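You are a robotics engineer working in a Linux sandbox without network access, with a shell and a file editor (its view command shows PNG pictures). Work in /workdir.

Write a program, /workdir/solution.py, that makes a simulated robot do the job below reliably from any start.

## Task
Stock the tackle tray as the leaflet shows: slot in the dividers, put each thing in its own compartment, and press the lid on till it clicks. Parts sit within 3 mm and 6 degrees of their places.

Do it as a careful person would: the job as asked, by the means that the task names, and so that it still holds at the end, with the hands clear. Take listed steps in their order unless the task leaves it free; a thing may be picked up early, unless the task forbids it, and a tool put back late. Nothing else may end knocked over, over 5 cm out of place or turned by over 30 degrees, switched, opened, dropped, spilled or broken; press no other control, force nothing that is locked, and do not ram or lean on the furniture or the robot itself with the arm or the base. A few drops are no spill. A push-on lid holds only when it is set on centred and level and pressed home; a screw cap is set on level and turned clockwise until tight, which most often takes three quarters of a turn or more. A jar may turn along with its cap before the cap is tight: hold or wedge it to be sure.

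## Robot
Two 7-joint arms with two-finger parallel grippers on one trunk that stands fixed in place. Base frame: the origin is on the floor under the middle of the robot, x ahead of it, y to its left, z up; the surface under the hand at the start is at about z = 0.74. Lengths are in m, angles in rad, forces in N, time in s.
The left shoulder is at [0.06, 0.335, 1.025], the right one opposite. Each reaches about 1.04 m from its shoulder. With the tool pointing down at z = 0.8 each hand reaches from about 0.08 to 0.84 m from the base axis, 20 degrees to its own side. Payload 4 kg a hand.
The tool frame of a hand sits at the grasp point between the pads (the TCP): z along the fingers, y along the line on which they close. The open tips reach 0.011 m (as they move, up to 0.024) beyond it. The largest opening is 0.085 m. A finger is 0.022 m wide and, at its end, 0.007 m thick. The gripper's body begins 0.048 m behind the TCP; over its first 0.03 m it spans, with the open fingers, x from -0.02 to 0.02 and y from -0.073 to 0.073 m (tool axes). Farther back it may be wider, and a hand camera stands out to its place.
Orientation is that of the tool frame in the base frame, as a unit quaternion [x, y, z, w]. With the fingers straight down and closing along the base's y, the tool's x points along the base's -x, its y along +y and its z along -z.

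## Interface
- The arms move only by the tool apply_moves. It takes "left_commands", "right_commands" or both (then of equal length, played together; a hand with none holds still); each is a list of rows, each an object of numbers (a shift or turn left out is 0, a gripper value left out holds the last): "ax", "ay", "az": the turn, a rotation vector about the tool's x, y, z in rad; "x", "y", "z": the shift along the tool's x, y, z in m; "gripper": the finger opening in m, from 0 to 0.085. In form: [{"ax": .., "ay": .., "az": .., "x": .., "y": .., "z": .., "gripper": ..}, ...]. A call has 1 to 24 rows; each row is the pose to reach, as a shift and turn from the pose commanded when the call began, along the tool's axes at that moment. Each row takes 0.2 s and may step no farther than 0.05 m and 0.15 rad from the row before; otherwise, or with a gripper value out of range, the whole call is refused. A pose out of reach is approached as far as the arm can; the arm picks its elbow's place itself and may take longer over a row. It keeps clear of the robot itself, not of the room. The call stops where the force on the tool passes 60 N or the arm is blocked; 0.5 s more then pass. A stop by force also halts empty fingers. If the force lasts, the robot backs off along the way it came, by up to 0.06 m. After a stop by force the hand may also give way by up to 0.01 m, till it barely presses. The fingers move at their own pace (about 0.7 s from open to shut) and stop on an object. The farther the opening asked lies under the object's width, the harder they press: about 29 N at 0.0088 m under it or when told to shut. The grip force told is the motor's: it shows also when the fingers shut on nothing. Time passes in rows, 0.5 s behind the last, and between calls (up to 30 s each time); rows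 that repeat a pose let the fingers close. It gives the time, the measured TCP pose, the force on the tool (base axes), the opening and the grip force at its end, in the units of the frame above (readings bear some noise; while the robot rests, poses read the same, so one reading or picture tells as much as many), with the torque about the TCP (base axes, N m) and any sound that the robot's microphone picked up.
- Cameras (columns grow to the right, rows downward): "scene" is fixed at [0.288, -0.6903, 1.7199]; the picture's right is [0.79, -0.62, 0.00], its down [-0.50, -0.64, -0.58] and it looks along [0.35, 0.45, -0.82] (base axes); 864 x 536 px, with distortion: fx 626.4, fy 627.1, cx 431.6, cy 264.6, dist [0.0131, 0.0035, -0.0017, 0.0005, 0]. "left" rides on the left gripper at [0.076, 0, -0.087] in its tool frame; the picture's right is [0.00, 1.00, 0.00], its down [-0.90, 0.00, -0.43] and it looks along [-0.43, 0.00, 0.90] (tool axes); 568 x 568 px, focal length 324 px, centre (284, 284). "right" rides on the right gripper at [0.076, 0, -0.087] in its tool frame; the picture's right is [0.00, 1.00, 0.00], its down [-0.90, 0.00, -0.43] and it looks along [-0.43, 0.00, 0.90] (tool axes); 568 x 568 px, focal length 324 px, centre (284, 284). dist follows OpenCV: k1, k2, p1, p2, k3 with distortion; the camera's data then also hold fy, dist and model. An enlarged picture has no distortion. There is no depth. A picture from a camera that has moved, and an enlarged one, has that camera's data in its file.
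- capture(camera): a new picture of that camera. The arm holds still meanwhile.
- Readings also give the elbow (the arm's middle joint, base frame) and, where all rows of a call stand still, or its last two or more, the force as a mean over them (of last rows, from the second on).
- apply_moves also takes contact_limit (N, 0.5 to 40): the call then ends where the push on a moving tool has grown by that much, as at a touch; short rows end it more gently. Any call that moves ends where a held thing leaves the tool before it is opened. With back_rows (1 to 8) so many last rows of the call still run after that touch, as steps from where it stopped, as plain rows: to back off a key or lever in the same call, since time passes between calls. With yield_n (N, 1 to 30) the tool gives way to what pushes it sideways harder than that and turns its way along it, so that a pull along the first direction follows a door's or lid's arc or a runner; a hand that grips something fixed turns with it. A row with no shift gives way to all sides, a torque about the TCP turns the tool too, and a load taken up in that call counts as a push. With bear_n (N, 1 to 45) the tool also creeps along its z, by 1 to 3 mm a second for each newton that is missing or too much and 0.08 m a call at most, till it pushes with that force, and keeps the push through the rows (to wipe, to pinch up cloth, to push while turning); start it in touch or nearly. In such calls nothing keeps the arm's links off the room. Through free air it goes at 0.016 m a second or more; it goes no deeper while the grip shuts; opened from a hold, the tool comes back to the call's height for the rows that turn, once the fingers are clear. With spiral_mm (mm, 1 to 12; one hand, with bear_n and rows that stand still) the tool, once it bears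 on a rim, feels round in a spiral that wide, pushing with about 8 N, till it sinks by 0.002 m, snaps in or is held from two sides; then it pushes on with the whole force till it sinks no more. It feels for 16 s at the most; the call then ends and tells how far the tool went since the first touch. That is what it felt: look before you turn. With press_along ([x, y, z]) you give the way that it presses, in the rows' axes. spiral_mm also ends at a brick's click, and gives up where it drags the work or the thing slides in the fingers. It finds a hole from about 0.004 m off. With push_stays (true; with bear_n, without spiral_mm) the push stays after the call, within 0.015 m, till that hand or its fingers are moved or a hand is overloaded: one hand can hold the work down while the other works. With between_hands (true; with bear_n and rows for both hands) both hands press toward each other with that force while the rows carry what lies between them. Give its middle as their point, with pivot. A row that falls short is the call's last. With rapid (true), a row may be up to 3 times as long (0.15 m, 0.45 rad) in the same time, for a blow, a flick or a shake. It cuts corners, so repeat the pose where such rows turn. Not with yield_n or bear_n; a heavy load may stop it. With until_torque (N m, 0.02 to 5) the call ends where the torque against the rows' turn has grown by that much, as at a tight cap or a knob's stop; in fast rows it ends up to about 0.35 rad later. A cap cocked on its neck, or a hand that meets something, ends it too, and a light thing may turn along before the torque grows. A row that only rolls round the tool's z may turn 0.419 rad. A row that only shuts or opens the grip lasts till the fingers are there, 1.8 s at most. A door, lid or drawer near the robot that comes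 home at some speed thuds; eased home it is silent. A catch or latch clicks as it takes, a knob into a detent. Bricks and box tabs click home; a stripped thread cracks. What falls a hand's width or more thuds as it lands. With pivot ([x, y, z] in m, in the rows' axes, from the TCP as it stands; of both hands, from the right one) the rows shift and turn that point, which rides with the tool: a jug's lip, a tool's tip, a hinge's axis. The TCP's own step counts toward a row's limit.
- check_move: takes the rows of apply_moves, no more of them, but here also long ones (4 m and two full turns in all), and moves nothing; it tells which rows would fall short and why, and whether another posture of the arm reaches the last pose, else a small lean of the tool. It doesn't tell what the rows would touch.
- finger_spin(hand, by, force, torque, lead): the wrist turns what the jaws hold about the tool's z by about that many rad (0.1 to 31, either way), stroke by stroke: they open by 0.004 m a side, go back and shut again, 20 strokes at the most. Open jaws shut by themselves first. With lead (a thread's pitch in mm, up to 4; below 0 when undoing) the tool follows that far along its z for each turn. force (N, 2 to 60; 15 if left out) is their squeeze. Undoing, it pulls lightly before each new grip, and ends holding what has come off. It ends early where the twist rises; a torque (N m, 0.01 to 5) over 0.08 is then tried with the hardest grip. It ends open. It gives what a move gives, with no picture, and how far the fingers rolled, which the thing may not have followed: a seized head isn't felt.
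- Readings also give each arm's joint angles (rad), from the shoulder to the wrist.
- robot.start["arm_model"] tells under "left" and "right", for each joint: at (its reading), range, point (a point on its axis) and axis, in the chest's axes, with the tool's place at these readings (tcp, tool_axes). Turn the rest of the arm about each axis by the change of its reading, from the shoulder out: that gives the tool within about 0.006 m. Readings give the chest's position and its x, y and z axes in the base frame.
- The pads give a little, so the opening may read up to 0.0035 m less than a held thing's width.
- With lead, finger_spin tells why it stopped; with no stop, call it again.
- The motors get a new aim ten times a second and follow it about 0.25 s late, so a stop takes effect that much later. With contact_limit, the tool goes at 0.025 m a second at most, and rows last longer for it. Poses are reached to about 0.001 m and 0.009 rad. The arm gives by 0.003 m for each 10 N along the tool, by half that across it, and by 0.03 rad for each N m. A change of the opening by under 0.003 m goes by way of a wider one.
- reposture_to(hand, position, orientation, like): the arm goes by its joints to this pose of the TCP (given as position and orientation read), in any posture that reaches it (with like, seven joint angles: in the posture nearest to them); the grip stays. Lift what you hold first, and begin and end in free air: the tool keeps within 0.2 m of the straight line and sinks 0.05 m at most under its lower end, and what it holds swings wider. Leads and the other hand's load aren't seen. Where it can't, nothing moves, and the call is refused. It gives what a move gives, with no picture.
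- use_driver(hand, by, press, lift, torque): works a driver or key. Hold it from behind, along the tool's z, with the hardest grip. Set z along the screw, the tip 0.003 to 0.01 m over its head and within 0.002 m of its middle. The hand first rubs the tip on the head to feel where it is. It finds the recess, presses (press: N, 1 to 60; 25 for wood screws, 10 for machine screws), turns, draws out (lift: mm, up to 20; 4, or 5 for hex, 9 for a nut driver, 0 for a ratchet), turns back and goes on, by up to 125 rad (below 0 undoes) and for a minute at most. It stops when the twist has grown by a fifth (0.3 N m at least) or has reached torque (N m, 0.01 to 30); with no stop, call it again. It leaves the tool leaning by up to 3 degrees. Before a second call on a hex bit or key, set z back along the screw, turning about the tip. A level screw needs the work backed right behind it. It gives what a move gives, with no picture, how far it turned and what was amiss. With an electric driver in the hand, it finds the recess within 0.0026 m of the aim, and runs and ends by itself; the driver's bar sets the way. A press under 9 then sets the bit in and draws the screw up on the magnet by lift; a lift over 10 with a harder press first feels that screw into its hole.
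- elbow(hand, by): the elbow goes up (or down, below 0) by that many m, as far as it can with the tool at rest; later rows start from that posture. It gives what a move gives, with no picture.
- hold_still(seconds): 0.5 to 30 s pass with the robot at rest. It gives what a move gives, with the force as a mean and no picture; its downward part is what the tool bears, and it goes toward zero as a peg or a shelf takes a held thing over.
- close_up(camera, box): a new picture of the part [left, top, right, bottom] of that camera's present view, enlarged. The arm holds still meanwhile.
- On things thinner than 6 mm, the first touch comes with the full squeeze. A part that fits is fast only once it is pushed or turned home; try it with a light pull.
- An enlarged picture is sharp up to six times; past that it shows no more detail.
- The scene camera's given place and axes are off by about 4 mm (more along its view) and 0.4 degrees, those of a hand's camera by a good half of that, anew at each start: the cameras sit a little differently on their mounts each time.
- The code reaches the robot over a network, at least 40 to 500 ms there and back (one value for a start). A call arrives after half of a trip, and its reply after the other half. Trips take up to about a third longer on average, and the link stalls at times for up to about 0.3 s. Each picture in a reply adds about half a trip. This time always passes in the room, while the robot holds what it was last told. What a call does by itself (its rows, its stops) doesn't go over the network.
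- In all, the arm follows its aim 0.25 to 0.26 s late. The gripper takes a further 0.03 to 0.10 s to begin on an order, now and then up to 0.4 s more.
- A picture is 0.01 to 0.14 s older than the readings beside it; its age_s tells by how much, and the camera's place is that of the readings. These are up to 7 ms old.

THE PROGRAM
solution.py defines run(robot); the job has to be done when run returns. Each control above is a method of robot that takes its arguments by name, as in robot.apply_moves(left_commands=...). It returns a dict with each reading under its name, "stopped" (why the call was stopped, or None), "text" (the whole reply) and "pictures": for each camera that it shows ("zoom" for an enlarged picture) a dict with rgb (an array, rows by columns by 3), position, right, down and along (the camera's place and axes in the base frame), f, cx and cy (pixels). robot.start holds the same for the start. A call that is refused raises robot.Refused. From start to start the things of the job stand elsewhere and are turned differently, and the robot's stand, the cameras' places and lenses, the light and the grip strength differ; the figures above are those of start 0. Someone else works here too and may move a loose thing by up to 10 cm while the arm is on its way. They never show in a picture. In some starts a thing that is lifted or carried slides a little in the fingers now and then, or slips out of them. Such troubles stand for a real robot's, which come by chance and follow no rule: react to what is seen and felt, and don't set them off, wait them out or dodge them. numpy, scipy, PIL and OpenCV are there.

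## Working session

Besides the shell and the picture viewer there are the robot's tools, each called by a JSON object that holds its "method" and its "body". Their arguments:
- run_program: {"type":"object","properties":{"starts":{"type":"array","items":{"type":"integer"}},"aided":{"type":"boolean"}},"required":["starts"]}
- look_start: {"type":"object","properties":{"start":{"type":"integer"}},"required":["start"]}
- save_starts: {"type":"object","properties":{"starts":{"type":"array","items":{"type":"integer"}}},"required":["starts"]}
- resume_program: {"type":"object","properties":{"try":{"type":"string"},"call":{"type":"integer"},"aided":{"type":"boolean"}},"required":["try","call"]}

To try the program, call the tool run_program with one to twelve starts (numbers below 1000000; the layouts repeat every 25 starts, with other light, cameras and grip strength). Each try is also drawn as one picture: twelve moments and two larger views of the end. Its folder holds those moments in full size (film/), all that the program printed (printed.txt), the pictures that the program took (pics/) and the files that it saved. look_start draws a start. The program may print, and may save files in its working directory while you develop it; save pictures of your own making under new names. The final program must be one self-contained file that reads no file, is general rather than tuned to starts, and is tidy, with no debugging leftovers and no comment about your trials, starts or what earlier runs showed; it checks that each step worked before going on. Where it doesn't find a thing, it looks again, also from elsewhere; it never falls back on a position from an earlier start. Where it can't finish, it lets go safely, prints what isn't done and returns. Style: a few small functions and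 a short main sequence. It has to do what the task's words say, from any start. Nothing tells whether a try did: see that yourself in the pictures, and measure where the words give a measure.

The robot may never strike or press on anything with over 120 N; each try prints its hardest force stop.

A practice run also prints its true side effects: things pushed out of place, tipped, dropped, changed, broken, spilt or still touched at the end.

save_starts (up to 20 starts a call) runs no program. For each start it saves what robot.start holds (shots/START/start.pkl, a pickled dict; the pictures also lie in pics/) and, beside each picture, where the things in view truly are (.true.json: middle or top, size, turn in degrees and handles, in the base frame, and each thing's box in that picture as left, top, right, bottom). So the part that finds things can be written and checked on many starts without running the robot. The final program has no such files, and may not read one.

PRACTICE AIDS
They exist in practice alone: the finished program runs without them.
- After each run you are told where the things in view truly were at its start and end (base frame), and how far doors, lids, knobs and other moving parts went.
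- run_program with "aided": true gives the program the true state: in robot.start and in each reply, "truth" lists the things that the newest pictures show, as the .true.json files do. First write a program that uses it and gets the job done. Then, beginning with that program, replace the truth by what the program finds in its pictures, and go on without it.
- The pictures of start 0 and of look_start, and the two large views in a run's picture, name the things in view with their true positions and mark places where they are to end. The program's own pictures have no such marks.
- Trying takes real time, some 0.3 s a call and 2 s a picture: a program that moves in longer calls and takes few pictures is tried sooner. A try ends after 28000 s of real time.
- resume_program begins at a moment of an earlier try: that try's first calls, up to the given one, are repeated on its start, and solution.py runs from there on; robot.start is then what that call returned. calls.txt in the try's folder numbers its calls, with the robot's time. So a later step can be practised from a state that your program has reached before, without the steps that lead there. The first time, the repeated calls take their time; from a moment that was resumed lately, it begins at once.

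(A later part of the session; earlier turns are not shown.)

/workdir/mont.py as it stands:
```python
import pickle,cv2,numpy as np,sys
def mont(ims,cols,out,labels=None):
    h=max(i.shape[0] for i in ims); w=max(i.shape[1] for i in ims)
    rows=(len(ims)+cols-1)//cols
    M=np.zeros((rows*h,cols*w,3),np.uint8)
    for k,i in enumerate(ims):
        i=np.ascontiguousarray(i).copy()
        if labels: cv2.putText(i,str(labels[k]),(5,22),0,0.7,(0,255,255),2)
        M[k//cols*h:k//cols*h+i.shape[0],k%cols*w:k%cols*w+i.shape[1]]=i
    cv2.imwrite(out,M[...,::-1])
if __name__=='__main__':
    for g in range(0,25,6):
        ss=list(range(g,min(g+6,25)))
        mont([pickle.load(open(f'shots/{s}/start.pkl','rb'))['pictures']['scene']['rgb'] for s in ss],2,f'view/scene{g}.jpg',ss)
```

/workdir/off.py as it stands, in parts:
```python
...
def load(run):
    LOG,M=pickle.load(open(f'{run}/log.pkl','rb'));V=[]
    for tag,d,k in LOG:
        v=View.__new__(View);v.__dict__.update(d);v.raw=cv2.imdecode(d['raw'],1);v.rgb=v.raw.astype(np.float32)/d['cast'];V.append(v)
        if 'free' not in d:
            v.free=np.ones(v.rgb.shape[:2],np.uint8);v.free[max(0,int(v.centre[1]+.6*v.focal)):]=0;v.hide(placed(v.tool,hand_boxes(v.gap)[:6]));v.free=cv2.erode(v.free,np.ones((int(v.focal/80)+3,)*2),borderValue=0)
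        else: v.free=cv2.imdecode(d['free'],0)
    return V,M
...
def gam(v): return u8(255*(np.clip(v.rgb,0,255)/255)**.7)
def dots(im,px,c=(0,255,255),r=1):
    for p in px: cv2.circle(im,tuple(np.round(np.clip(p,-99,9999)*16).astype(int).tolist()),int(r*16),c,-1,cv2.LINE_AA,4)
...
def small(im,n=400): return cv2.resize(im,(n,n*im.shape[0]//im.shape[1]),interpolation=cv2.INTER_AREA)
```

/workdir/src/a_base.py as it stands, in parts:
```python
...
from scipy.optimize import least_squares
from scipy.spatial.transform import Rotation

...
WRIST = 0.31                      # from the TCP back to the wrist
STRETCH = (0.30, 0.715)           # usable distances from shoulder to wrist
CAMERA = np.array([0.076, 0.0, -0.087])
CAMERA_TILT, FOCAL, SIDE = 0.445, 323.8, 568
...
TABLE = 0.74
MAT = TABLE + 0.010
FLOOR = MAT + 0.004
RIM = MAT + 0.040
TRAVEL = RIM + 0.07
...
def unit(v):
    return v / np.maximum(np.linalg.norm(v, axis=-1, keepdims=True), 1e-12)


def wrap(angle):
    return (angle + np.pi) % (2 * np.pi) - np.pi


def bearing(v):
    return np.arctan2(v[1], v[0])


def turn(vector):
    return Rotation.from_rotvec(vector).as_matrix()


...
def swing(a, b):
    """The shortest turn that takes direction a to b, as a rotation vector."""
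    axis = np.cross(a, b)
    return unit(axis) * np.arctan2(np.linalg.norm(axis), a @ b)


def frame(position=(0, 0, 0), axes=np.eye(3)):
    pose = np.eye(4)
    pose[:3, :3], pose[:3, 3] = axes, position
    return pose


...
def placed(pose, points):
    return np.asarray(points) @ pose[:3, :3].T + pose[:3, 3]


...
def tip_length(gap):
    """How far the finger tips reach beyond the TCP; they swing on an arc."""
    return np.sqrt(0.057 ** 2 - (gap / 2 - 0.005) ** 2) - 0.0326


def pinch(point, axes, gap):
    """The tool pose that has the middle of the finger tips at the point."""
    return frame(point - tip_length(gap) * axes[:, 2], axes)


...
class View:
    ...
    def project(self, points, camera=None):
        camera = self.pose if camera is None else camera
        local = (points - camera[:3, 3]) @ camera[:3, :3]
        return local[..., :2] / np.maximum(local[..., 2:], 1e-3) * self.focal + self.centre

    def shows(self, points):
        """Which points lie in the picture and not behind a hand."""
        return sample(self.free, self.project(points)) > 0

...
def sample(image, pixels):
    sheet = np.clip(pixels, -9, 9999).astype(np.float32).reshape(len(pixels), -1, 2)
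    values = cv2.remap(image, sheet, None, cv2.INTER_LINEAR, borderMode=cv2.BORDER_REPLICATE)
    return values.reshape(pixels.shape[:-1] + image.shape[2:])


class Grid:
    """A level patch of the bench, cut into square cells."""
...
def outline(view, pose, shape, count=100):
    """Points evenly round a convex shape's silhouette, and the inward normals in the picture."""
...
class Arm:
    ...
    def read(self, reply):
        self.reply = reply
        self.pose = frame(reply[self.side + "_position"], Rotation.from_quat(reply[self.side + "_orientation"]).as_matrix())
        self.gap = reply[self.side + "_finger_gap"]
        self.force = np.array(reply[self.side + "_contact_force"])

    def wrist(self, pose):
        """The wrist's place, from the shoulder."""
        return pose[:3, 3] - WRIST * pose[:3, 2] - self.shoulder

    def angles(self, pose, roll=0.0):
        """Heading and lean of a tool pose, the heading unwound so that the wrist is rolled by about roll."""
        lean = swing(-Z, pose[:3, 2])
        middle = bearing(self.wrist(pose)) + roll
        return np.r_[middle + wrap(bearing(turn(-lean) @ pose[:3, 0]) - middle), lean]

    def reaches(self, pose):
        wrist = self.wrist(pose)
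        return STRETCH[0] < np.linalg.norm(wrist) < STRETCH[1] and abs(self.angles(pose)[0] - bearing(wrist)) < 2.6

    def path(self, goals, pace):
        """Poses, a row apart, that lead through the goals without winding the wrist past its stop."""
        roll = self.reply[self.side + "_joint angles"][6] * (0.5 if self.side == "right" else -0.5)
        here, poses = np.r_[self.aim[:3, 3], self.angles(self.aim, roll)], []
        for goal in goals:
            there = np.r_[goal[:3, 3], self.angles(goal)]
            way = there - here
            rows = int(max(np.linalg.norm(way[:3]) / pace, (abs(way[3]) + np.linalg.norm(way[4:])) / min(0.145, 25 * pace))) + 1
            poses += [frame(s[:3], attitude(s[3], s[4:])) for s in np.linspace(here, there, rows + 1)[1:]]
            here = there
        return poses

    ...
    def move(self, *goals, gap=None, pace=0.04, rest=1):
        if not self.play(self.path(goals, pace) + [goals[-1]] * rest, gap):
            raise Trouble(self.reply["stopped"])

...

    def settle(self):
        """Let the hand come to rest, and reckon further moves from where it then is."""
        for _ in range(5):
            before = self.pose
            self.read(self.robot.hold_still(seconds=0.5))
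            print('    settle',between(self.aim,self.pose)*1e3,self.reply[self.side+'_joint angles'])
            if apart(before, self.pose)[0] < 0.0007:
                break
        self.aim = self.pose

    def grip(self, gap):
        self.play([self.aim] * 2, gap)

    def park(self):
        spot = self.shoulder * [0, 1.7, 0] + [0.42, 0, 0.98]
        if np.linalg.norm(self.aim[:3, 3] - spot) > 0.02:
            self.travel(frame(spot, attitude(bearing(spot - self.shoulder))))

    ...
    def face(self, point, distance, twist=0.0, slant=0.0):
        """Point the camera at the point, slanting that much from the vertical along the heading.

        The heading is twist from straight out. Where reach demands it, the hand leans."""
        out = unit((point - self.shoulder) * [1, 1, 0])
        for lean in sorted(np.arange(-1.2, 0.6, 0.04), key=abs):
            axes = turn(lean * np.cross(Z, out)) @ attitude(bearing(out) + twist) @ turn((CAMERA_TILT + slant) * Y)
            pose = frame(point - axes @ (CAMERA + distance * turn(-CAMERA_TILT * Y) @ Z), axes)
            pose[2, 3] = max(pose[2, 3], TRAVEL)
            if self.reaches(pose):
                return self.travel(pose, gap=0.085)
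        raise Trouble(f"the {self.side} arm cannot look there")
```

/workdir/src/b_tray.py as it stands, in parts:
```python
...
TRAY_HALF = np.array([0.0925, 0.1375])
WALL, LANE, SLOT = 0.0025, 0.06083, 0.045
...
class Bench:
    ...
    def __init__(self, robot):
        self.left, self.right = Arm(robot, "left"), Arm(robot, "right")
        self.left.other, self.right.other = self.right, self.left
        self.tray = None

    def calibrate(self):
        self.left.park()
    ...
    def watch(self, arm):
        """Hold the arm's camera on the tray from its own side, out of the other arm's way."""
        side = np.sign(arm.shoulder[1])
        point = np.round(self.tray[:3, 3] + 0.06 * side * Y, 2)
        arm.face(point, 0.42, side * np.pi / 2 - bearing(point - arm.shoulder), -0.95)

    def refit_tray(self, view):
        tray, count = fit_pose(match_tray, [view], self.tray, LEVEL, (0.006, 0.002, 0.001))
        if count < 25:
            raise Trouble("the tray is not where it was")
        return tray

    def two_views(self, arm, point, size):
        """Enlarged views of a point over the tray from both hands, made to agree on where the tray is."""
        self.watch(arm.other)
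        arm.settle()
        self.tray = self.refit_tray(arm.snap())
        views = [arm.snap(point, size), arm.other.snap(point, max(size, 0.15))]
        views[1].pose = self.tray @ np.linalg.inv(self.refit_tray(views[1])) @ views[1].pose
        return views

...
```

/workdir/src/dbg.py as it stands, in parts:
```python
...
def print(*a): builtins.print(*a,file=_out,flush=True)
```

View /workdir/view/a.jpg

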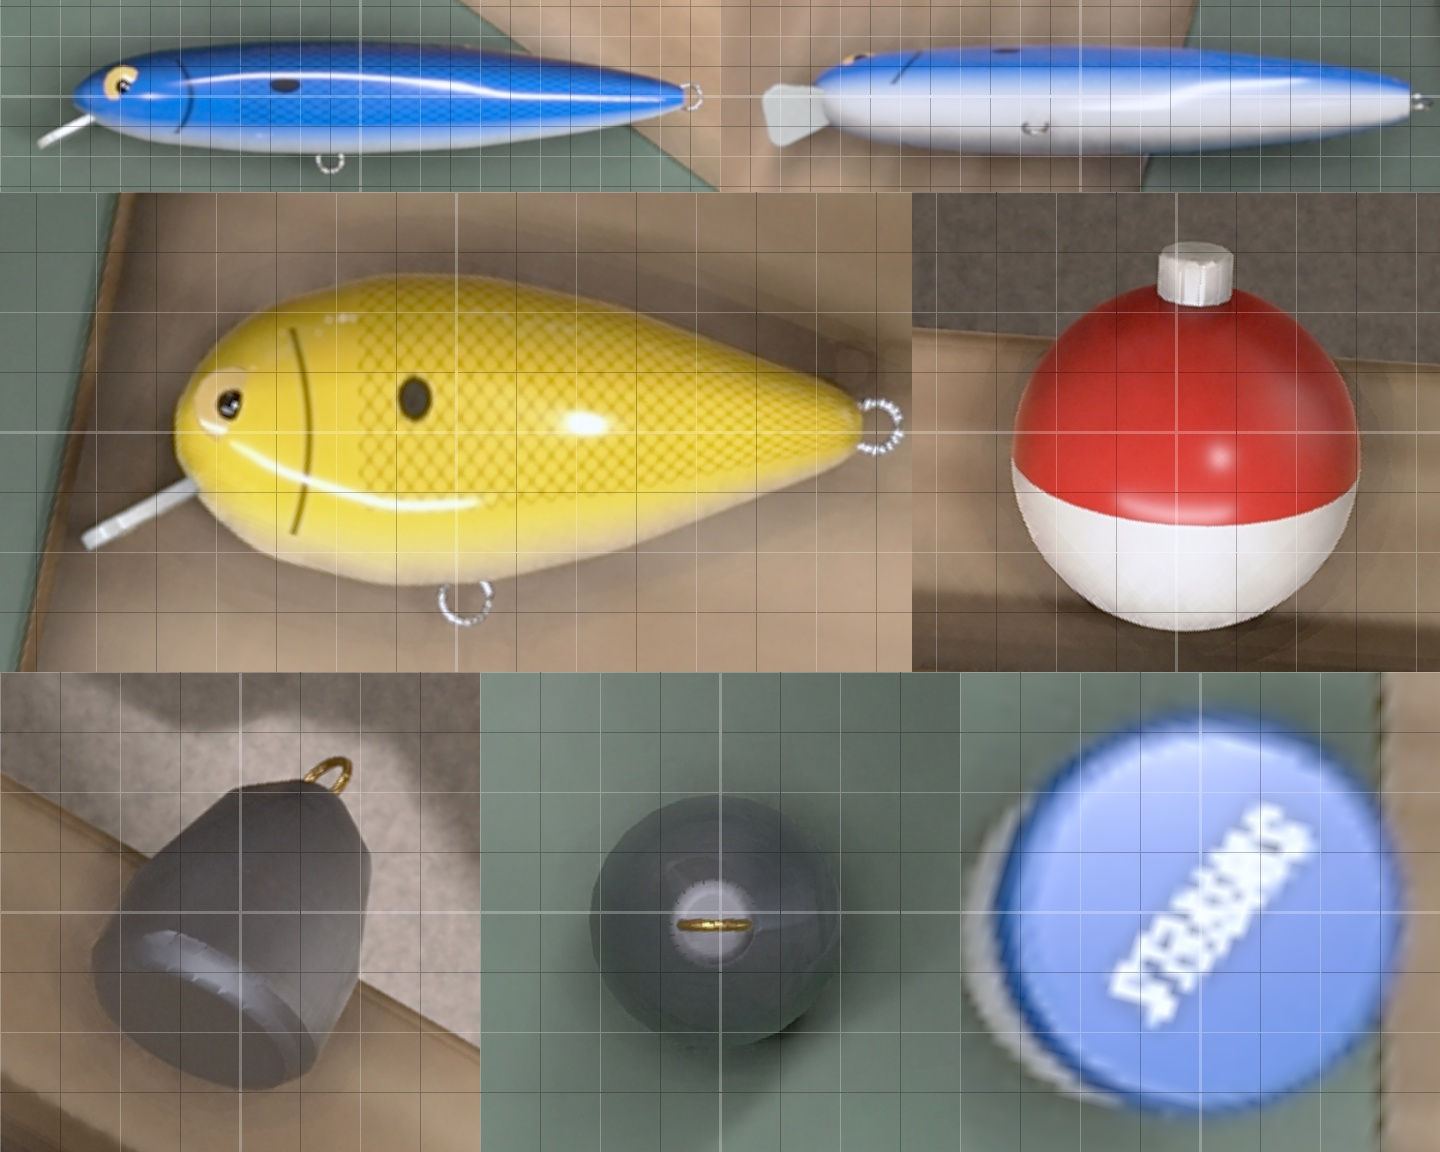

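```bash
cd /workdir && cat > src/d_shape.py <<'E'
# ---------------------------------------------------------------- what things look like

# A paint's direction in the plane of log(red/green) and log(blue/green), its spread (degrees) and least strength.
HUES = {"red": (-5, 14, 0.45), "pink": (34, 23, 0.3), "blue": (100, 62, 0.38), "yellow": (-84, 18, 0.45), "teal": (155, 20, 0.3),
        "green": (-138, 24, 0.48), "orange": (-38, 17, 0.75), "mat": (-148, 40, 0.12), "wood": (-42, 25, 0.25)}


def soft(value):
    return np.clip(0.5 + value, 0, 1).astype(np.float32)


def morph(image, operation, size):
    size = int(size) // 2 * 2 + 1
    return cv2.morphologyEx(image, operation, cv2.getStructuringElement(cv2.MORPH_ELLIPSE, (size, size)))


def paint_map(rgb, paint, scale):
    """How much each pixel looks like the paint, from 0 to 1; scale is in pixels per mm."""
    logs = np.log(cv2.GaussianBlur(rgb, (0, 0), max(0.6, 0.25 * scale)) + 6)
    light, chroma = logs.max(2), logs[..., 0] - logs[..., 1] + 1j * (logs[..., 2] - logs[..., 1])
    if paint in HUES:
        hue, spread, least = HUES[paint]
        chroma = chroma * np.exp(-1j * np.radians(hue))
        likeness = soft(3 * (chroma.real / least - 1)) * soft((spread - abs(np.angle(chroma, deg=True))) / 6)
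        return morph(likeness, cv2.MORPH_CLOSE, 3 * scale)
    if paint == "spot":
        return soft(morph(light, cv2.MORPH_BLACKHAT, 5 * scale) - 0.6)
    if paint == "brass":
        return morph(soft(5 * morph(-chroma.imag, cv2.MORPH_TOPHAT, 3 * scale) - 1), cv2.MORPH_DILATE, 3 * scale)
    grey = soft((0.16 - abs(chroma - 0.02 - 0.02j)) / 0.12)
    light = light - np.median(light)
    if paint == "lead":
        return 0.6 * grey + 0.4 * soft(-2.5 * light - 0.6)
    return np.maximum(grey * soft(2 * light + 1), soft(3 * (logs.min(2) - np.median(logs.max(2))) - 0.5))


def lathe(profile, sides=24):
    """Corners of a body turned about z, from its profile of (z, radius) in mm."""
    angles = np.arange(sides) * 2 * np.pi / sides
    return 1e-3 * np.array([(r * np.cos(a), r * np.sin(a), z) for z, r in profile for a in angles])


def ball(radius):
    return lathe([(radius * np.cos(a), radius * np.sin(a)) for a in np.linspace(0.15, np.pi - 0.15, 11)])


def skin(corners, count):
    """Samples of a convex body's surface: rows of point and normal, the normal as long as the sample's area."""
    middle, half = (corners.max(0) + corners.min(0)) / 2, np.ptp(corners, axis=0) / 2
    z, angle = np.linspace(1, -1, 2 * count + 1)[1::2], 2.39996 * np.arange(count)
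    rays = half * np.c_[np.sqrt(1 - z * z) * np.cos(angle), np.sqrt(1 - z * z) * np.sin(angle), z]
    planes = ConvexHull(corners - middle).equations
    nearness = rays @ planes[:, :3].T / -planes[:, 3]
    normals, reach = planes[nearness.argmax(1), :3], 1 / nearness.max(1, keepdims=True)
    areas = 4 * np.pi / count * half.prod() * reach ** 2 / (rays * normals).sum(1, keepdims=True)
    return np.c_[middle + rays * reach, normals * areas]


@dataclass
class Shape:
    """A thing in its own frame, as it is to lie in the tray: z up, and x along it toward its head."""
    hull: np.ndarray
    patches: list                 # (paint, surface samples, weight); paint None is the thing's own colour
    grip: np.ndarray              # where the fingers take it
    width: float                  # across the fingers
    round: bool = True


def lure(profile, thickness, spot, bill):
    """A lure on its flank, with a white belly and bill toward y and a dark spot on either side."""
    widest, radius = max(profile, key=lambda ring: ring[1])
    hull = lathe(profile, 16)[:, ::-1] * [1, 1, thickness / 2 / radius]
    body, dot = skin(hull, 600), skin(ball(1) * spot[2:], 40)
    belly = unit(body[:, 4:])[:, 0]
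    dot = dot[dot[:, 2] > 0] + 1e-3 * np.array([*spot[:2], 0.48 * thickness, 0, 0, 0])
    plate = 1e-3 * np.array([(x, y + side, z * up) for x, y, z in bill for side in (-0.7, 0.7) for up in (-1, 1)])
    patches = [(None, body[belly < 0.7], 1), ("white", body[belly > 0.8], 1), ("white", skin(plate, 60), 2),
               ("spot", np.r_[dot, dot * [1, 1, -1, 1, 1, -1]], 12)]
    return Shape(hull, patches, 1e-3 * widest * X, 2e-3 * radius, round=False)


def bobber():
    body = skin(ball(14.5), 500)
    patches = [(None, body[:250], 1), ("white", body[250:], 0.7), ("white", skin(lathe([(14, 3.1), (17.5, 3.1)]), 60), 5)]
    return Shape(ball(14.5), patches, 0.002 * Z, 0.029)


def sinker():
    hull = lathe([(-10, 8.5), (-8.7, 9.9), (-7, 10.4), (0, 9.2), (7, 7.2), (13.5, 3.3)])
    return Shape(hull, [(None, skin(hull, 400), 1), ("brass", skin(ball(2) + 0.016 * Z, 40), 8)], -0.002 * Z, 0.0205)


def pot():
    cap, body = lathe([(4.5, 16.7), (10, 16.7), (11, 15.8)]), lathe([(-11, 16), (4.5, 16)])
    top, side = skin(cap, 600), skin(body, 300)
    patches = [(None, top[unit(top[:, 3:])[:, 2] > -0.5], 1), ("white", side[abs(unit(side[:, 3:])[:, 2]) < 0.5], 0.3)]
    return Shape(np.r_[cap, body], patches, 0.013 * Z, 0.0335)


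MINNOW = lure([(-52, 1.6), (-38, 4.8), (-28, 6.5), (-18, 7.8), (-8, 8.8), (6, 9.5), (22, 9), (32, 7.9), (42, 5.6), (49, 1.8)],
              16.4, (14.3, -1.9, 2.3, 1.2, 0.1), [(46.3, 3.5, 3.3), (55.3, 8, 5.2)])
CRANKBAIT = lure([(-31.6, 2), (-18, 7.5), (-8, 10.8), (0, 12.5), (6, 13), (12, 12.3), (17, 10.5), (22, 7.3), (25.5, 2.5)],
                 18, (5.7, -2.7, 1.4, 1.8, 0.1), [(23.7, 4.7, 4), (33.2, 9.3, 7)])
BOBBER, SINKER, POT = bobber(), sinker(), pot()


class Evidence:
    """What one view says for and against poses of a shape near a point."""

    def __init__(self, view, shape, colour, point):
        self.shape, self.inverse, self.focal = shape, np.linalg.inv(view.pose), np.float32(view.focal)
        scale = 1e-3 * view.focal / np.linalg.norm(point - view.pose[:3, 3])
        length = int(1e3 * np.ptp(shape.hull, axis=0).max() * scale)
        side = length + int(70 * scale)
        corner = np.round(view.project(point) - side / 2)
        window = np.indices((side, side)).T + corner
        rgb, free = sample(view.rgb, window), sample(view.free, window).astype(np.float32)
        self.centre, self.patches = (view.centre - corner).astype(np.float32), []
        for paint, samples, weight in shape.patches:
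            likeness = paint_map(rgb, paint or colour, scale)
            likeness = (likeness - np.maximum(0.4, cv2.blur(likeness, (2 * length,) * 2))) * free
            self.patches.append((cv2.GaussianBlur(weight * likeness, (0, 0), 0.4 * scale), samples.astype(np.float32)))
        logs = cv2.GaussianBlur(np.log(rgb + 10), (0, 0), max(0.7, 0.4 * scale))
        slope = np.stack(np.gradient(logs, axis=(1, 0)), -1) * scale
        slope = np.take_along_axis(slope, (slope ** 2).sum(3, keepdims=True).argmax(2, keepdims=True), 2)[:, :, 0]
        self.slope = (slope / (np.linalg.norm(slope, axis=2, keepdims=True) + 0.15) * free[..., None]).astype(np.float32)

    def pixels(self, local, points):
        points = points.astype(np.float32) @ local[:, :3, :3].transpose(0, 2, 1) + local[:, None, :3, 3]
        return points[..., :2] * (self.focal / points[..., 2:]) + self.centre

    def agreement(self, poses):
        """For each pose, how well the paints and the outline agree with the view; each is about 1 at best."""
        local = (self.inverse @ poses).astype(np.float32)
        eye = -unit((local[:, None, :3, 3] @ local[:, :3, :3])[:, 0])
        paint = sum((sample(likeness, self.pixels(local, samples[:, :3])) * np.maximum(eye @ samples[:, 3:].T, 0)).sum(1)
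                    for likeness, samples in self.patches)
        hull = self.pixels(local, self.shape.hull)
        rim = np.take_along_axis(hull, (COMPASS @ hull.transpose(0, 2, 1)).argmax(2)[..., None], 1)
        sides = np.roll(rim, -1, 1) - rim
        edge = sum(abs((sample(self.slope, rim + k * sides)[..., ::-1] * sides) @ np.float32([1, -1])).sum(1) for k in (0.17, 0.5, 0.83))
        return paint / (0.45 * np.ptp(self.shape.hull, axis=0)[:2].prod()), edge / (2.2 * np.linalg.norm(sides, axis=2).sum(1))


COMPASS = np.float32([(np.cos(a), np.sin(a)) for a in np.arange(32) * np.pi / 16])
CHANCE = np.random.default_rng(0)


def jiggled(poses, spread, count):
    """So many random variations of each pose, most of them small."""
    steps = CHANCE.normal(size=(len(poses) * count, 6)) * CHANCE.random((len(poses) * count, 6)) ** 2 * spread
    return np.repeat(poses, count, 0) @ frame(steps[:, :3], turn(steps[:, 3:]))


def search(views, shape, colour, poses, spread, prior, rounds=22):
    """Climb from the poses to the one that agrees best with the views; gives it and its agreement with each."""
    evidence = [Evidence(view, shape, colour, poses[:, :3, 3].mean(0)) for view in views]

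    def merit(poses):
        return np.mean([sum(one.agreement(poses)) for one in evidence], axis=0) / 2 - prior(poses)

    values = merit(poses)
    for part in np.linspace(0, 1, rounds):
        keep = np.argsort(-values)[:int(40 * 0.06 ** part)]
        poses, values, count = poses[keep], values[keep], 240 // len(keep)
        tried = jiggled(poses, np.multiply(spread, 0.15 ** part), count)
        merits = merit(tried)
        best = merits.reshape(-1, count).argmax(1) + count * np.arange(len(keep))
        better = merits[best] > values
        poses[better], values[better] = tried[best[better]], merits[best[better]]
    pose = poses[values.argmax()]
    return pose, np.array([one.agreement(pose[None]) for one in evidence])[..., 0]


def foot(shape, poses):
    """The height of a shape's lowest point."""
    return poses[..., 2, 3] + (poses[..., 2, :3] @ shape.hull.T).min(-1)


def search_lying(views, shape, colour, point, rounds=22):
    """The pose of a thing that lies near the point, any way up."""
    count = 1200
    rolls = CHANCE.uniform(-np.pi, np.pi, (count, 1)) * (np.arange(count)[:, None] % 4 > 0)
    poses = frame(point + CHANCE.normal(size=(count, 3)) * 0.005, turn(CHANCE.uniform(-np.pi, np.pi, (count, 1)) * Z) @ turn(rolls * X))
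    poses[:, 2, 3] += CHANCE.uniform(TABLE, FLOOR, count) - foot(shape, poses)

    def prior(poses):
        height = foot(shape, poses)
        return 30 * abs(height - np.clip(height, TABLE, FLOOR)) + 0.01 * np.minimum(np.arccos(np.clip(poses[:, 2, 2], -1, 1)) / 0.1, 1)

    return search(views, shape, colour, poses, [0.005] * 3 + [0.6, 0.3, 0.3], prior, rounds)


E
python - <<'E'
s=open('/workdir/src/a_base.py').read()
s=s.replace('''    pose = np.eye(4)
    pose[:3, :3], pose[:3, 3] = axes, position
    return pose
''','''    """A pose as a 4 x 4 matrix, or a stack of them."""
    pose = np.tile(np.eye(4), np.broadcast_shapes(np.shape(position)[:-1], np.shape(axes)[:-2]) + (1, 1))
    pose[..., :3, :3], pose[..., :3, 3] = axes, position
    return pose
''').replace("from scipy.spatial.transform","from scipy.spatial import ConvexHull\nfrom scipy.spatial.transform")
open('/workdir/src/a_base.py','w').write(s)
E
cat >> off.py <<'E'
def kind(name):
    sh={'minnow':MINNOW,'crankbait':CRANKBAIT,'bobber':BOBBER,'sinker':SINKER}[name.split()[1]]
    return sh,{'round':'red','bell':'lead'}.get(name.split()[0],name.split()[0])
def draw(v,sh,p,n=200,zoom=True):
    im=gam(v);dots(im,v.project(placed(p,outline(v,p,sh.hull,60)[0])),r=1.3)
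    for paint,S,w in sh.patches:
        if w>1.5:
            vis=(S[:,3:]@p[:3,:3].T)@(v.pose[:3,3]-p[:3,3])>0;dots(im,v.project(placed(p,S[vis,:3]))[::2],(255,0,255),1)
    if zoom:
        h=int((np.ptp(sh.hull,axis=0).max()/2+.012)*v.focal/np.linalg.norm(v.pose[:3,3]-p[:3,3]))
        im=cv2.getRectSubPix(im,(2*h,2*h),tuple(np.clip(v.project(p[:3,3]),0,567).tolist()))
    return small(im,n)
def tilt(p): return np.degrees(np.arccos(np.clip(p[2,2],-1,1)))
E
cat > t4.py <<'E'
from off import *
ims=[]
for r in (27,53,36,16,42,19):
    V,M=load(f'runs/009_start{r}')
    for t,a,b in M['things']:
        sh,col=kind(t['name']);c=np.array(t['centre']);t0=time.time()
        views=[v for v in (V[a],V[b]) if v.shows(c[None])[0]]
        p,ag=search_lying(views,sh,col,c+np.random.randn(3)*.005)
        print(r,t['name'][:12],(p[:3,3]-c)*1e3,'tilt',t['tilt'],round(tilt(p)),'yaw',None if sh.round else round(np.degrees(wrap(bearing(-p[:,0])-np.radians(t['yaw']))),1),'foot',round(foot(sh,p)*1e3,1),ag.ravel(),round(time.time()-t0,1))
        if t['tilt'] or sh is SINKER: ims+=[draw(v,sh,p,170) for v in views]
mont(ims,8,'view/a.jpg')
E
python t4.py; nproc
```

```text
27 blue minnow  [-5.08 -0.53 10.16] tilt 65 68 yaw -0.9 foot 746.7 [0.57 1.02] 0.4
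27 red crankbai [0.66 0.42 0.02] tilt 0 1 yaw -0.3 foot 740.0 [0.68 0.99 0.64 0.97] 0.7
27 round bobber [-0.04  0.38 -1.91] tilt 0 0 yaw None foot 749.8 [1.16 1.15 1.08 1.14] 0.6
27 round bobber [-0.04  0.24 -1.64] tilt 0 2 yaw None foot 749.9 [1.16 1.13 0.96 1.1 ] 0.5
27 bell sinker [-1.03  0.88  4.23] tilt 0 1 yaw None foot 746.1 [0.69 0.93] 0.2
53 blue minnow  [ 0.82 -2.13  0.07] tilt 0 3 yaw 0.8 foot 749.9 [0.83 1.04 0.85 1.05] 0.6
53 red crankbai [-0.15 -0.85  0.99] tilt 12 10 yaw -0.8 foot 742.6 [0.62 1.09 0.68 1.09] 0.7
53 green crankb [ 0.17  0.9  -0.09] tilt 178 172 yaw -1.4 foot 740.3 [0.68 1.03 0.58 1.05] 0.7
53 round bobber [ 0.02  0.77 -1.25] tilt 0 1 yaw None foot 750.4 [1.09 1.12 1.02 1.15] 0.6
53 bell sinker [-0.33  0.57 -1.32] tilt 0 1 yaw None foot 750.5 [0.75 0.89 0.84 0.78] 0.4
36 blue minnow  [-2.4   2.38  3.58] tilt 54 50 yaw -0.1 foot 743.8 [0.7  0.95 0.43 0.94] 0.5
36 pink minnow  [-1.6   0.47  3.08] tilt 0 2 yaw -0.7 foot 742.9 [0.78 1.04 0.64 1.07] 0.7
36 red crankbai [0.28 2.32 0.99] tilt 178 177 yaw 0.0 foot 741.0 [0.73 1.13 0.6  1.09] 0.7
36 green crankb [-1.57  0.8   0.94] tilt 0 4 yaw 0.4 foot 750.7 [0.79 1.09 0.68 1.08] 0.6
36 round bobber [-1.92 -0.06  1.28] tilt 112 148 yaw None foot 739.9 [0.43 1.08 0.39 1.13] 0.6
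36 round bobber [2.01 1.05 0.34] tilt 68 68 yaw None foot 740.0 [1.02 1.06 0.88 1.15] 0.7
36 bell sinker [0.01 1.33 1.78] tilt 0 1 yaw None foot 753.6 [0.88 0.8  0.93 0.86] 0.4
16 green crankb [-0.61 -0.77  1.24] tilt 0 7 yaw -0.0 foot 741.3 [0.67 1.08 0.37 0.75] 0.5
16 round bobber [ 0.19 -0.91  0.37] tilt 68 69 yaw None foot 740.0 [0.91 1.05 0.92 1.06] 0.7
16 bell sinker [-0.19  0.48 -0.59] tilt 0 3 yaw None foot 751.0 [0.8  0.86 0.86 0.73] 0.4
42 blue minnow  [-1.45  1.49  2.08] tilt 12 13 yaw -0.4 foot 745.3 [0.85 1.07 0.59 1.  ] 0.6
42 bell sinker [-0.36  0.34 -1.06] tilt 0 3 yaw None foot 750.4 [0.82 0.75 0.83 0.76] 0.4
19 pink minnow  [ 0.29 -1.01  1.69] tilt 0 2 yaw -1.0 foot 741.5 [0.79 0.98 0.63 0.95] 0.5
19 yellow crank [-0.7   2.43  1.29] tilt 0 5 yaw -0.0 foot 741.4 [0.84 1.06 0.64 1.04] 0.6
19 round bobber [-0.54  1.01 -1.22] tilt 0 1 yaw None foot 750.4 [1.05 1.14 1.04 1.14] 0.6
19 bell sinker [1.1  1.   0.56] tilt 108 106 yaw None foot 740.7 [0.99 0.84 0.45 0.76] 0.5
2
```

View /workdir/view/a.jpg

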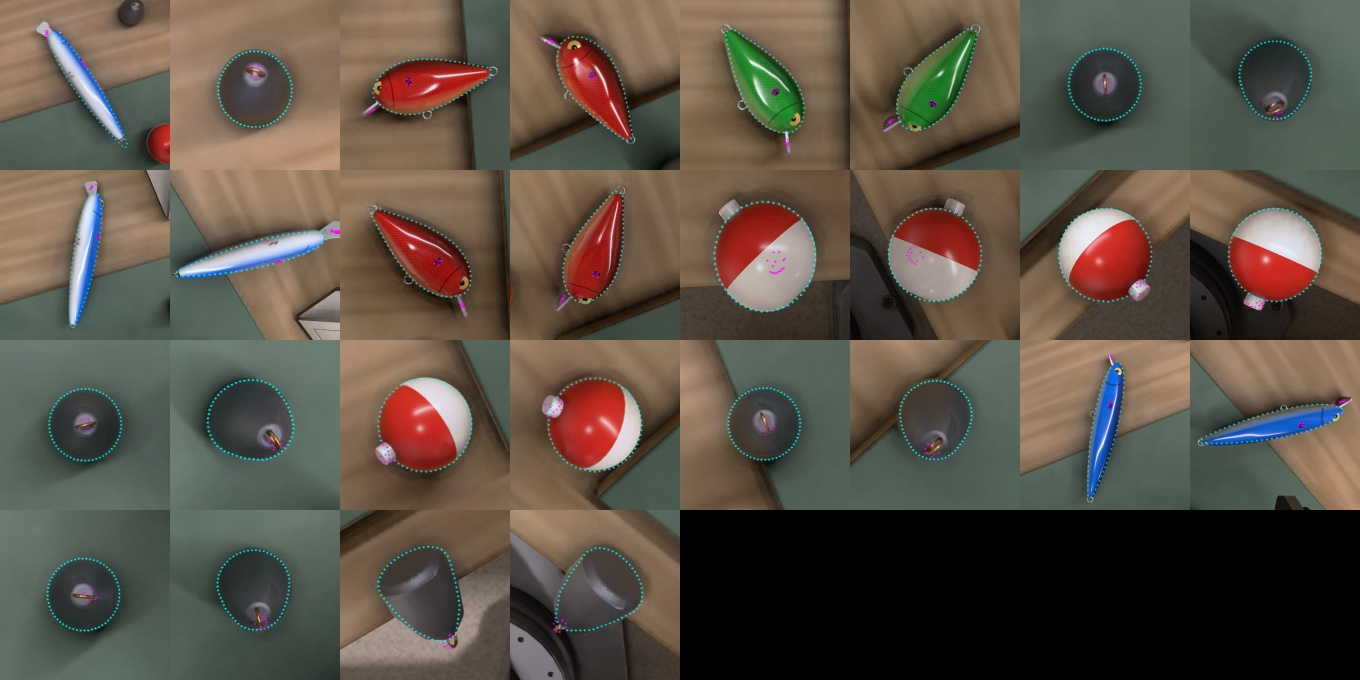

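```bash
cd /workdir && python - <<'E'
s=open('src/d_shape.py').read()
s=s.replace('''    body = skin(ball(14.5), 500)
    patches = [(None, body[:250], 1), ("white", body[250:], 0.7), ("white", skin(lathe([(14, 3.1), (17.5, 3.1)]), 60), 5)]
''','''    body, button = skin(ball(14.5), 500), skin(ball(3.3) + 0.0145 * Z, 120)
    patches = [(None, body[:250], 1), ("white", body[250:], 0.5), ("white", button[:45], 4)]
''').replace("rounds=22):\n    \"\"\"Climb","rounds=30):\n    \"\"\"Climb").replace("point, rounds=22","point, rounds=30")
open('src/d_shape.py','w').write(s)
s=open('src/a_base.py').read()
a=s.index('    def wrist(');b=s.index('    def path(')
s=s[:a]+'''    def wrist(self, pose):
        """The wrist's place, from the shoulder."""
        return pose[..., :3, 3] - WRIST * pose[..., :3, 2] - self.shoulder

    def roll(self, pose):
        """About how far the wrist is rolled: the tool's heading, counted from straight out."""
        heading = np.arctan2(pose[..., 1, 0] + pose[..., 0, 1], pose[..., 0, 0] - pose[..., 1, 1])
        return wrap(heading - bearing(self.wrist(pose)))

    def angles(self, pose, roll=0.0):
        """Heading and lean of a tool pose, the heading unwound so that the wrist is rolled by about roll."""
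        return np.r_[bearing(self.wrist(pose)) + roll + wrap(self.roll(pose) - roll), swing(-Z, pose[:3, 2])]

    def reaches(self, pose):
        stretch = np.linalg.norm(self.wrist(pose), axis=-1)
        return (STRETCH[0] < stretch) & (stretch < STRETCH[1]) & (abs(self.roll(pose)) < 2.6)

'''+s[b:]
s=s.replace("return np.arctan2(v[1], v[0])","return np.arctan2(v[..., 1], v[..., 0])")
s=s.replace("return frame(point - tip_length(gap) * axes[:, 2], axes)","return frame(point - tip_length(gap) * axes[..., 2], axes)")
a=s.index('    def settle(');b=s.index('    def grip(')
s=s[:a]+'''    def home_in(self, goal, within=0.0006):
        """Work off the little that friction leaves between the tool and its goal."""
        for _ in range(4):
            self.aim = self.pose
            if np.linalg.norm((self.pose - goal)[:2, 3]) < within:
                return
            self.move(goal, pace=0.005)

'''+s[b:]
s=s.replace('''            pose = frame(point - axes @ (CAMERA + distance * turn(-CAMERA_TILT * Y) @ Z), axes)
            pose[2, 3] = max(pose[2, 3], TRAVEL)
''','''            sight = axes @ turn(-CAMERA_TILT * Y) @ Z
            near = point - axes @ CAMERA
            pose = frame(near - sight * max(distance, (near[2] - TRAVEL) / sight[2]), axes)
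''')
open('src/a_base.py','w').write(s)
s=open('src/b_tray.py').read()
s=s.replace("        arm.settle()\n","")
s=s.replace('''    def refit_tray''','''    def make_way(self, arm, point):
        """Take the other arm out of the way of work at the point."""
        if np.sign(arm.other.shoulder[1]) * (point[1] - self.tray[1, 3]) > TRAY_HALF[1]:
            arm.other.park()
        else:
            self.watch(arm.other)

    def refit_tray''')
s=s.replace("        self.tray = None\n","        self.tray = None\n        self.things = []\n")
open('src/b_tray.py','w').write(s)
E
cat > src/e_find.py <<'E'
# ---------------------------------------------------------------- finding the tackle

@dataclass(eq=False)
class Thing:
    name: str
    shape: Shape
    colour: str
    lane: int
    span: tuple                   # the slots between which its compartment lies
    pose: np.ndarray = None       # where it was last seen or put
    moves: int = 0
    done: bool = False

    @property
    def ends(self):
        return np.clip(SLOT * np.array(self.span) + (0.001, -0.001), WALL - TRAY_HALF[1], TRAY_HALF[1] - WALL)

    @property
    def place(self):
        """Its pose in the tray's frame: in the middle of its compartment, head to the left."""
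        return frame((self.lane * LANE, self.ends.mean(), FLOOR - RIM - self.shape.hull[:, 2].min()), turn(np.pi / 2 * Z))


def leaflet():
    return [Thing("blue minnow", MINNOW, "blue", 1, (0, 3)), Thing("pink minnow", MINNOW, "pink", 1, (-3, 0)),
            Thing("red crankbait", CRANKBAIT, "red", 0, (1, 3)), Thing("yellow crankbait", CRANKBAIT, "yellow", 0, (-1, 1)),
            Thing("green crankbait", CRANKBAIT, "green", 0, (-3, -1)),
            Thing("first bobber", BOBBER, "red", -1, (2, 3)), Thing("second bobber", BOBBER, "red", -1, (1, 2)),
            Thing("first sinker", SINKER, "lead", -1, (0, 1)), Thing("second sinker", SINKER, "lead", -1, (-1, 0)),
            Thing("split shot pot", POT, "lead", -1, (-2, -1)), Thing("swivel pot", POT, "blue", -1, (-3, -2))]


def sightings(view, grid, shape, colour):
    """Likely poses of one kind of thing in a wide view, each with its merit."""
    points = grid.points(MAT + 0.008)
    likeness = sample(paint_map(view.rgb, colour, 1), view.project(points))
    size = 0.3 * shape.width / grid.cell
    response = (cv2.GaussianBlur(likeness, (0, 0), size) - cv2.GaussianBlur(likeness, (0, 0), 2.5 * size)) * view.shows(points)
    peaks = np.argwhere((response > 0.12) & (response == ndimage.maximum_filter(response, int(0.04 / grid.cell))))
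    peaks = sorted(map(tuple, peaks), key=lambda peak: -response[peak])[:6]
    found = [search_lying([view], shape, colour, points[peak], rounds=12) for peak in peaks]
    return [(agreement.mean(), pose) for pose, agreement in found]


E
cat > t5.py <<'E'
from off import *
import json
def truth(s):
    T={}
    for f in glob.glob(f'/workdir/shots/{s%25}/pics/*.true.json'):
        d=json.load(open(f))
        for t in (d if isinstance(d,list) else d.get('things',d)):
            if t['name']!='divider': T[tuple(t['centre'])]=t['name']
    return T
ims=[];lab=[]
for r in (27,53,36,16,42,19):
    V,M=load(f'runs/009_start{r}');grid=Grid(placed(M['tray'],(0,0,0)),np.array([.32,.62]),.002);T=truth(r);t0=time.time()
    S=[]
    for k in M['survey']:
        for th in leaflet():
            if 'second' in th.name: continue
            S+=[(m,th,p,V[k]) for m,p in sightings(V[k],grid,th.shape,th.colour)]
    S.sort(key=lambda s:-s[0]);A=[]
    for m,th,p,v in S:
        if all(np.linalg.norm((p-q[2])[:2,3])>.018 for q in A): A.append((m,th,p,v))
    print(r,len(S),round(time.time()-t0))
    for m,th,p,v in A[:18]: ims.append(draw(v,th.shape,p,90));cv2.putText(ims[-1],f'{m:.2f} {th.name.split()[-1][:4]}',(1,12),0,.45,(255,255,255),1)
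mont(ims,18,'view/a.jpg')
E
sed -i 's/dots(im,v.project(placed(p,outline(v,p,sh.hull,60)\[0\])),r=1.3)/dots(im,v.project(placed(p,outline(v,p,sh.hull,60 if v.focal>400 else 16)[0])),r=v.focal\/1000)/; s/        if w>1.5:/        if w>1.5 and v.focal>400:/' off.py; python t5.py
```

```text
27 68 8
53 59 6
36 61 6
16 69 8
42 63 7
19 67 7
```

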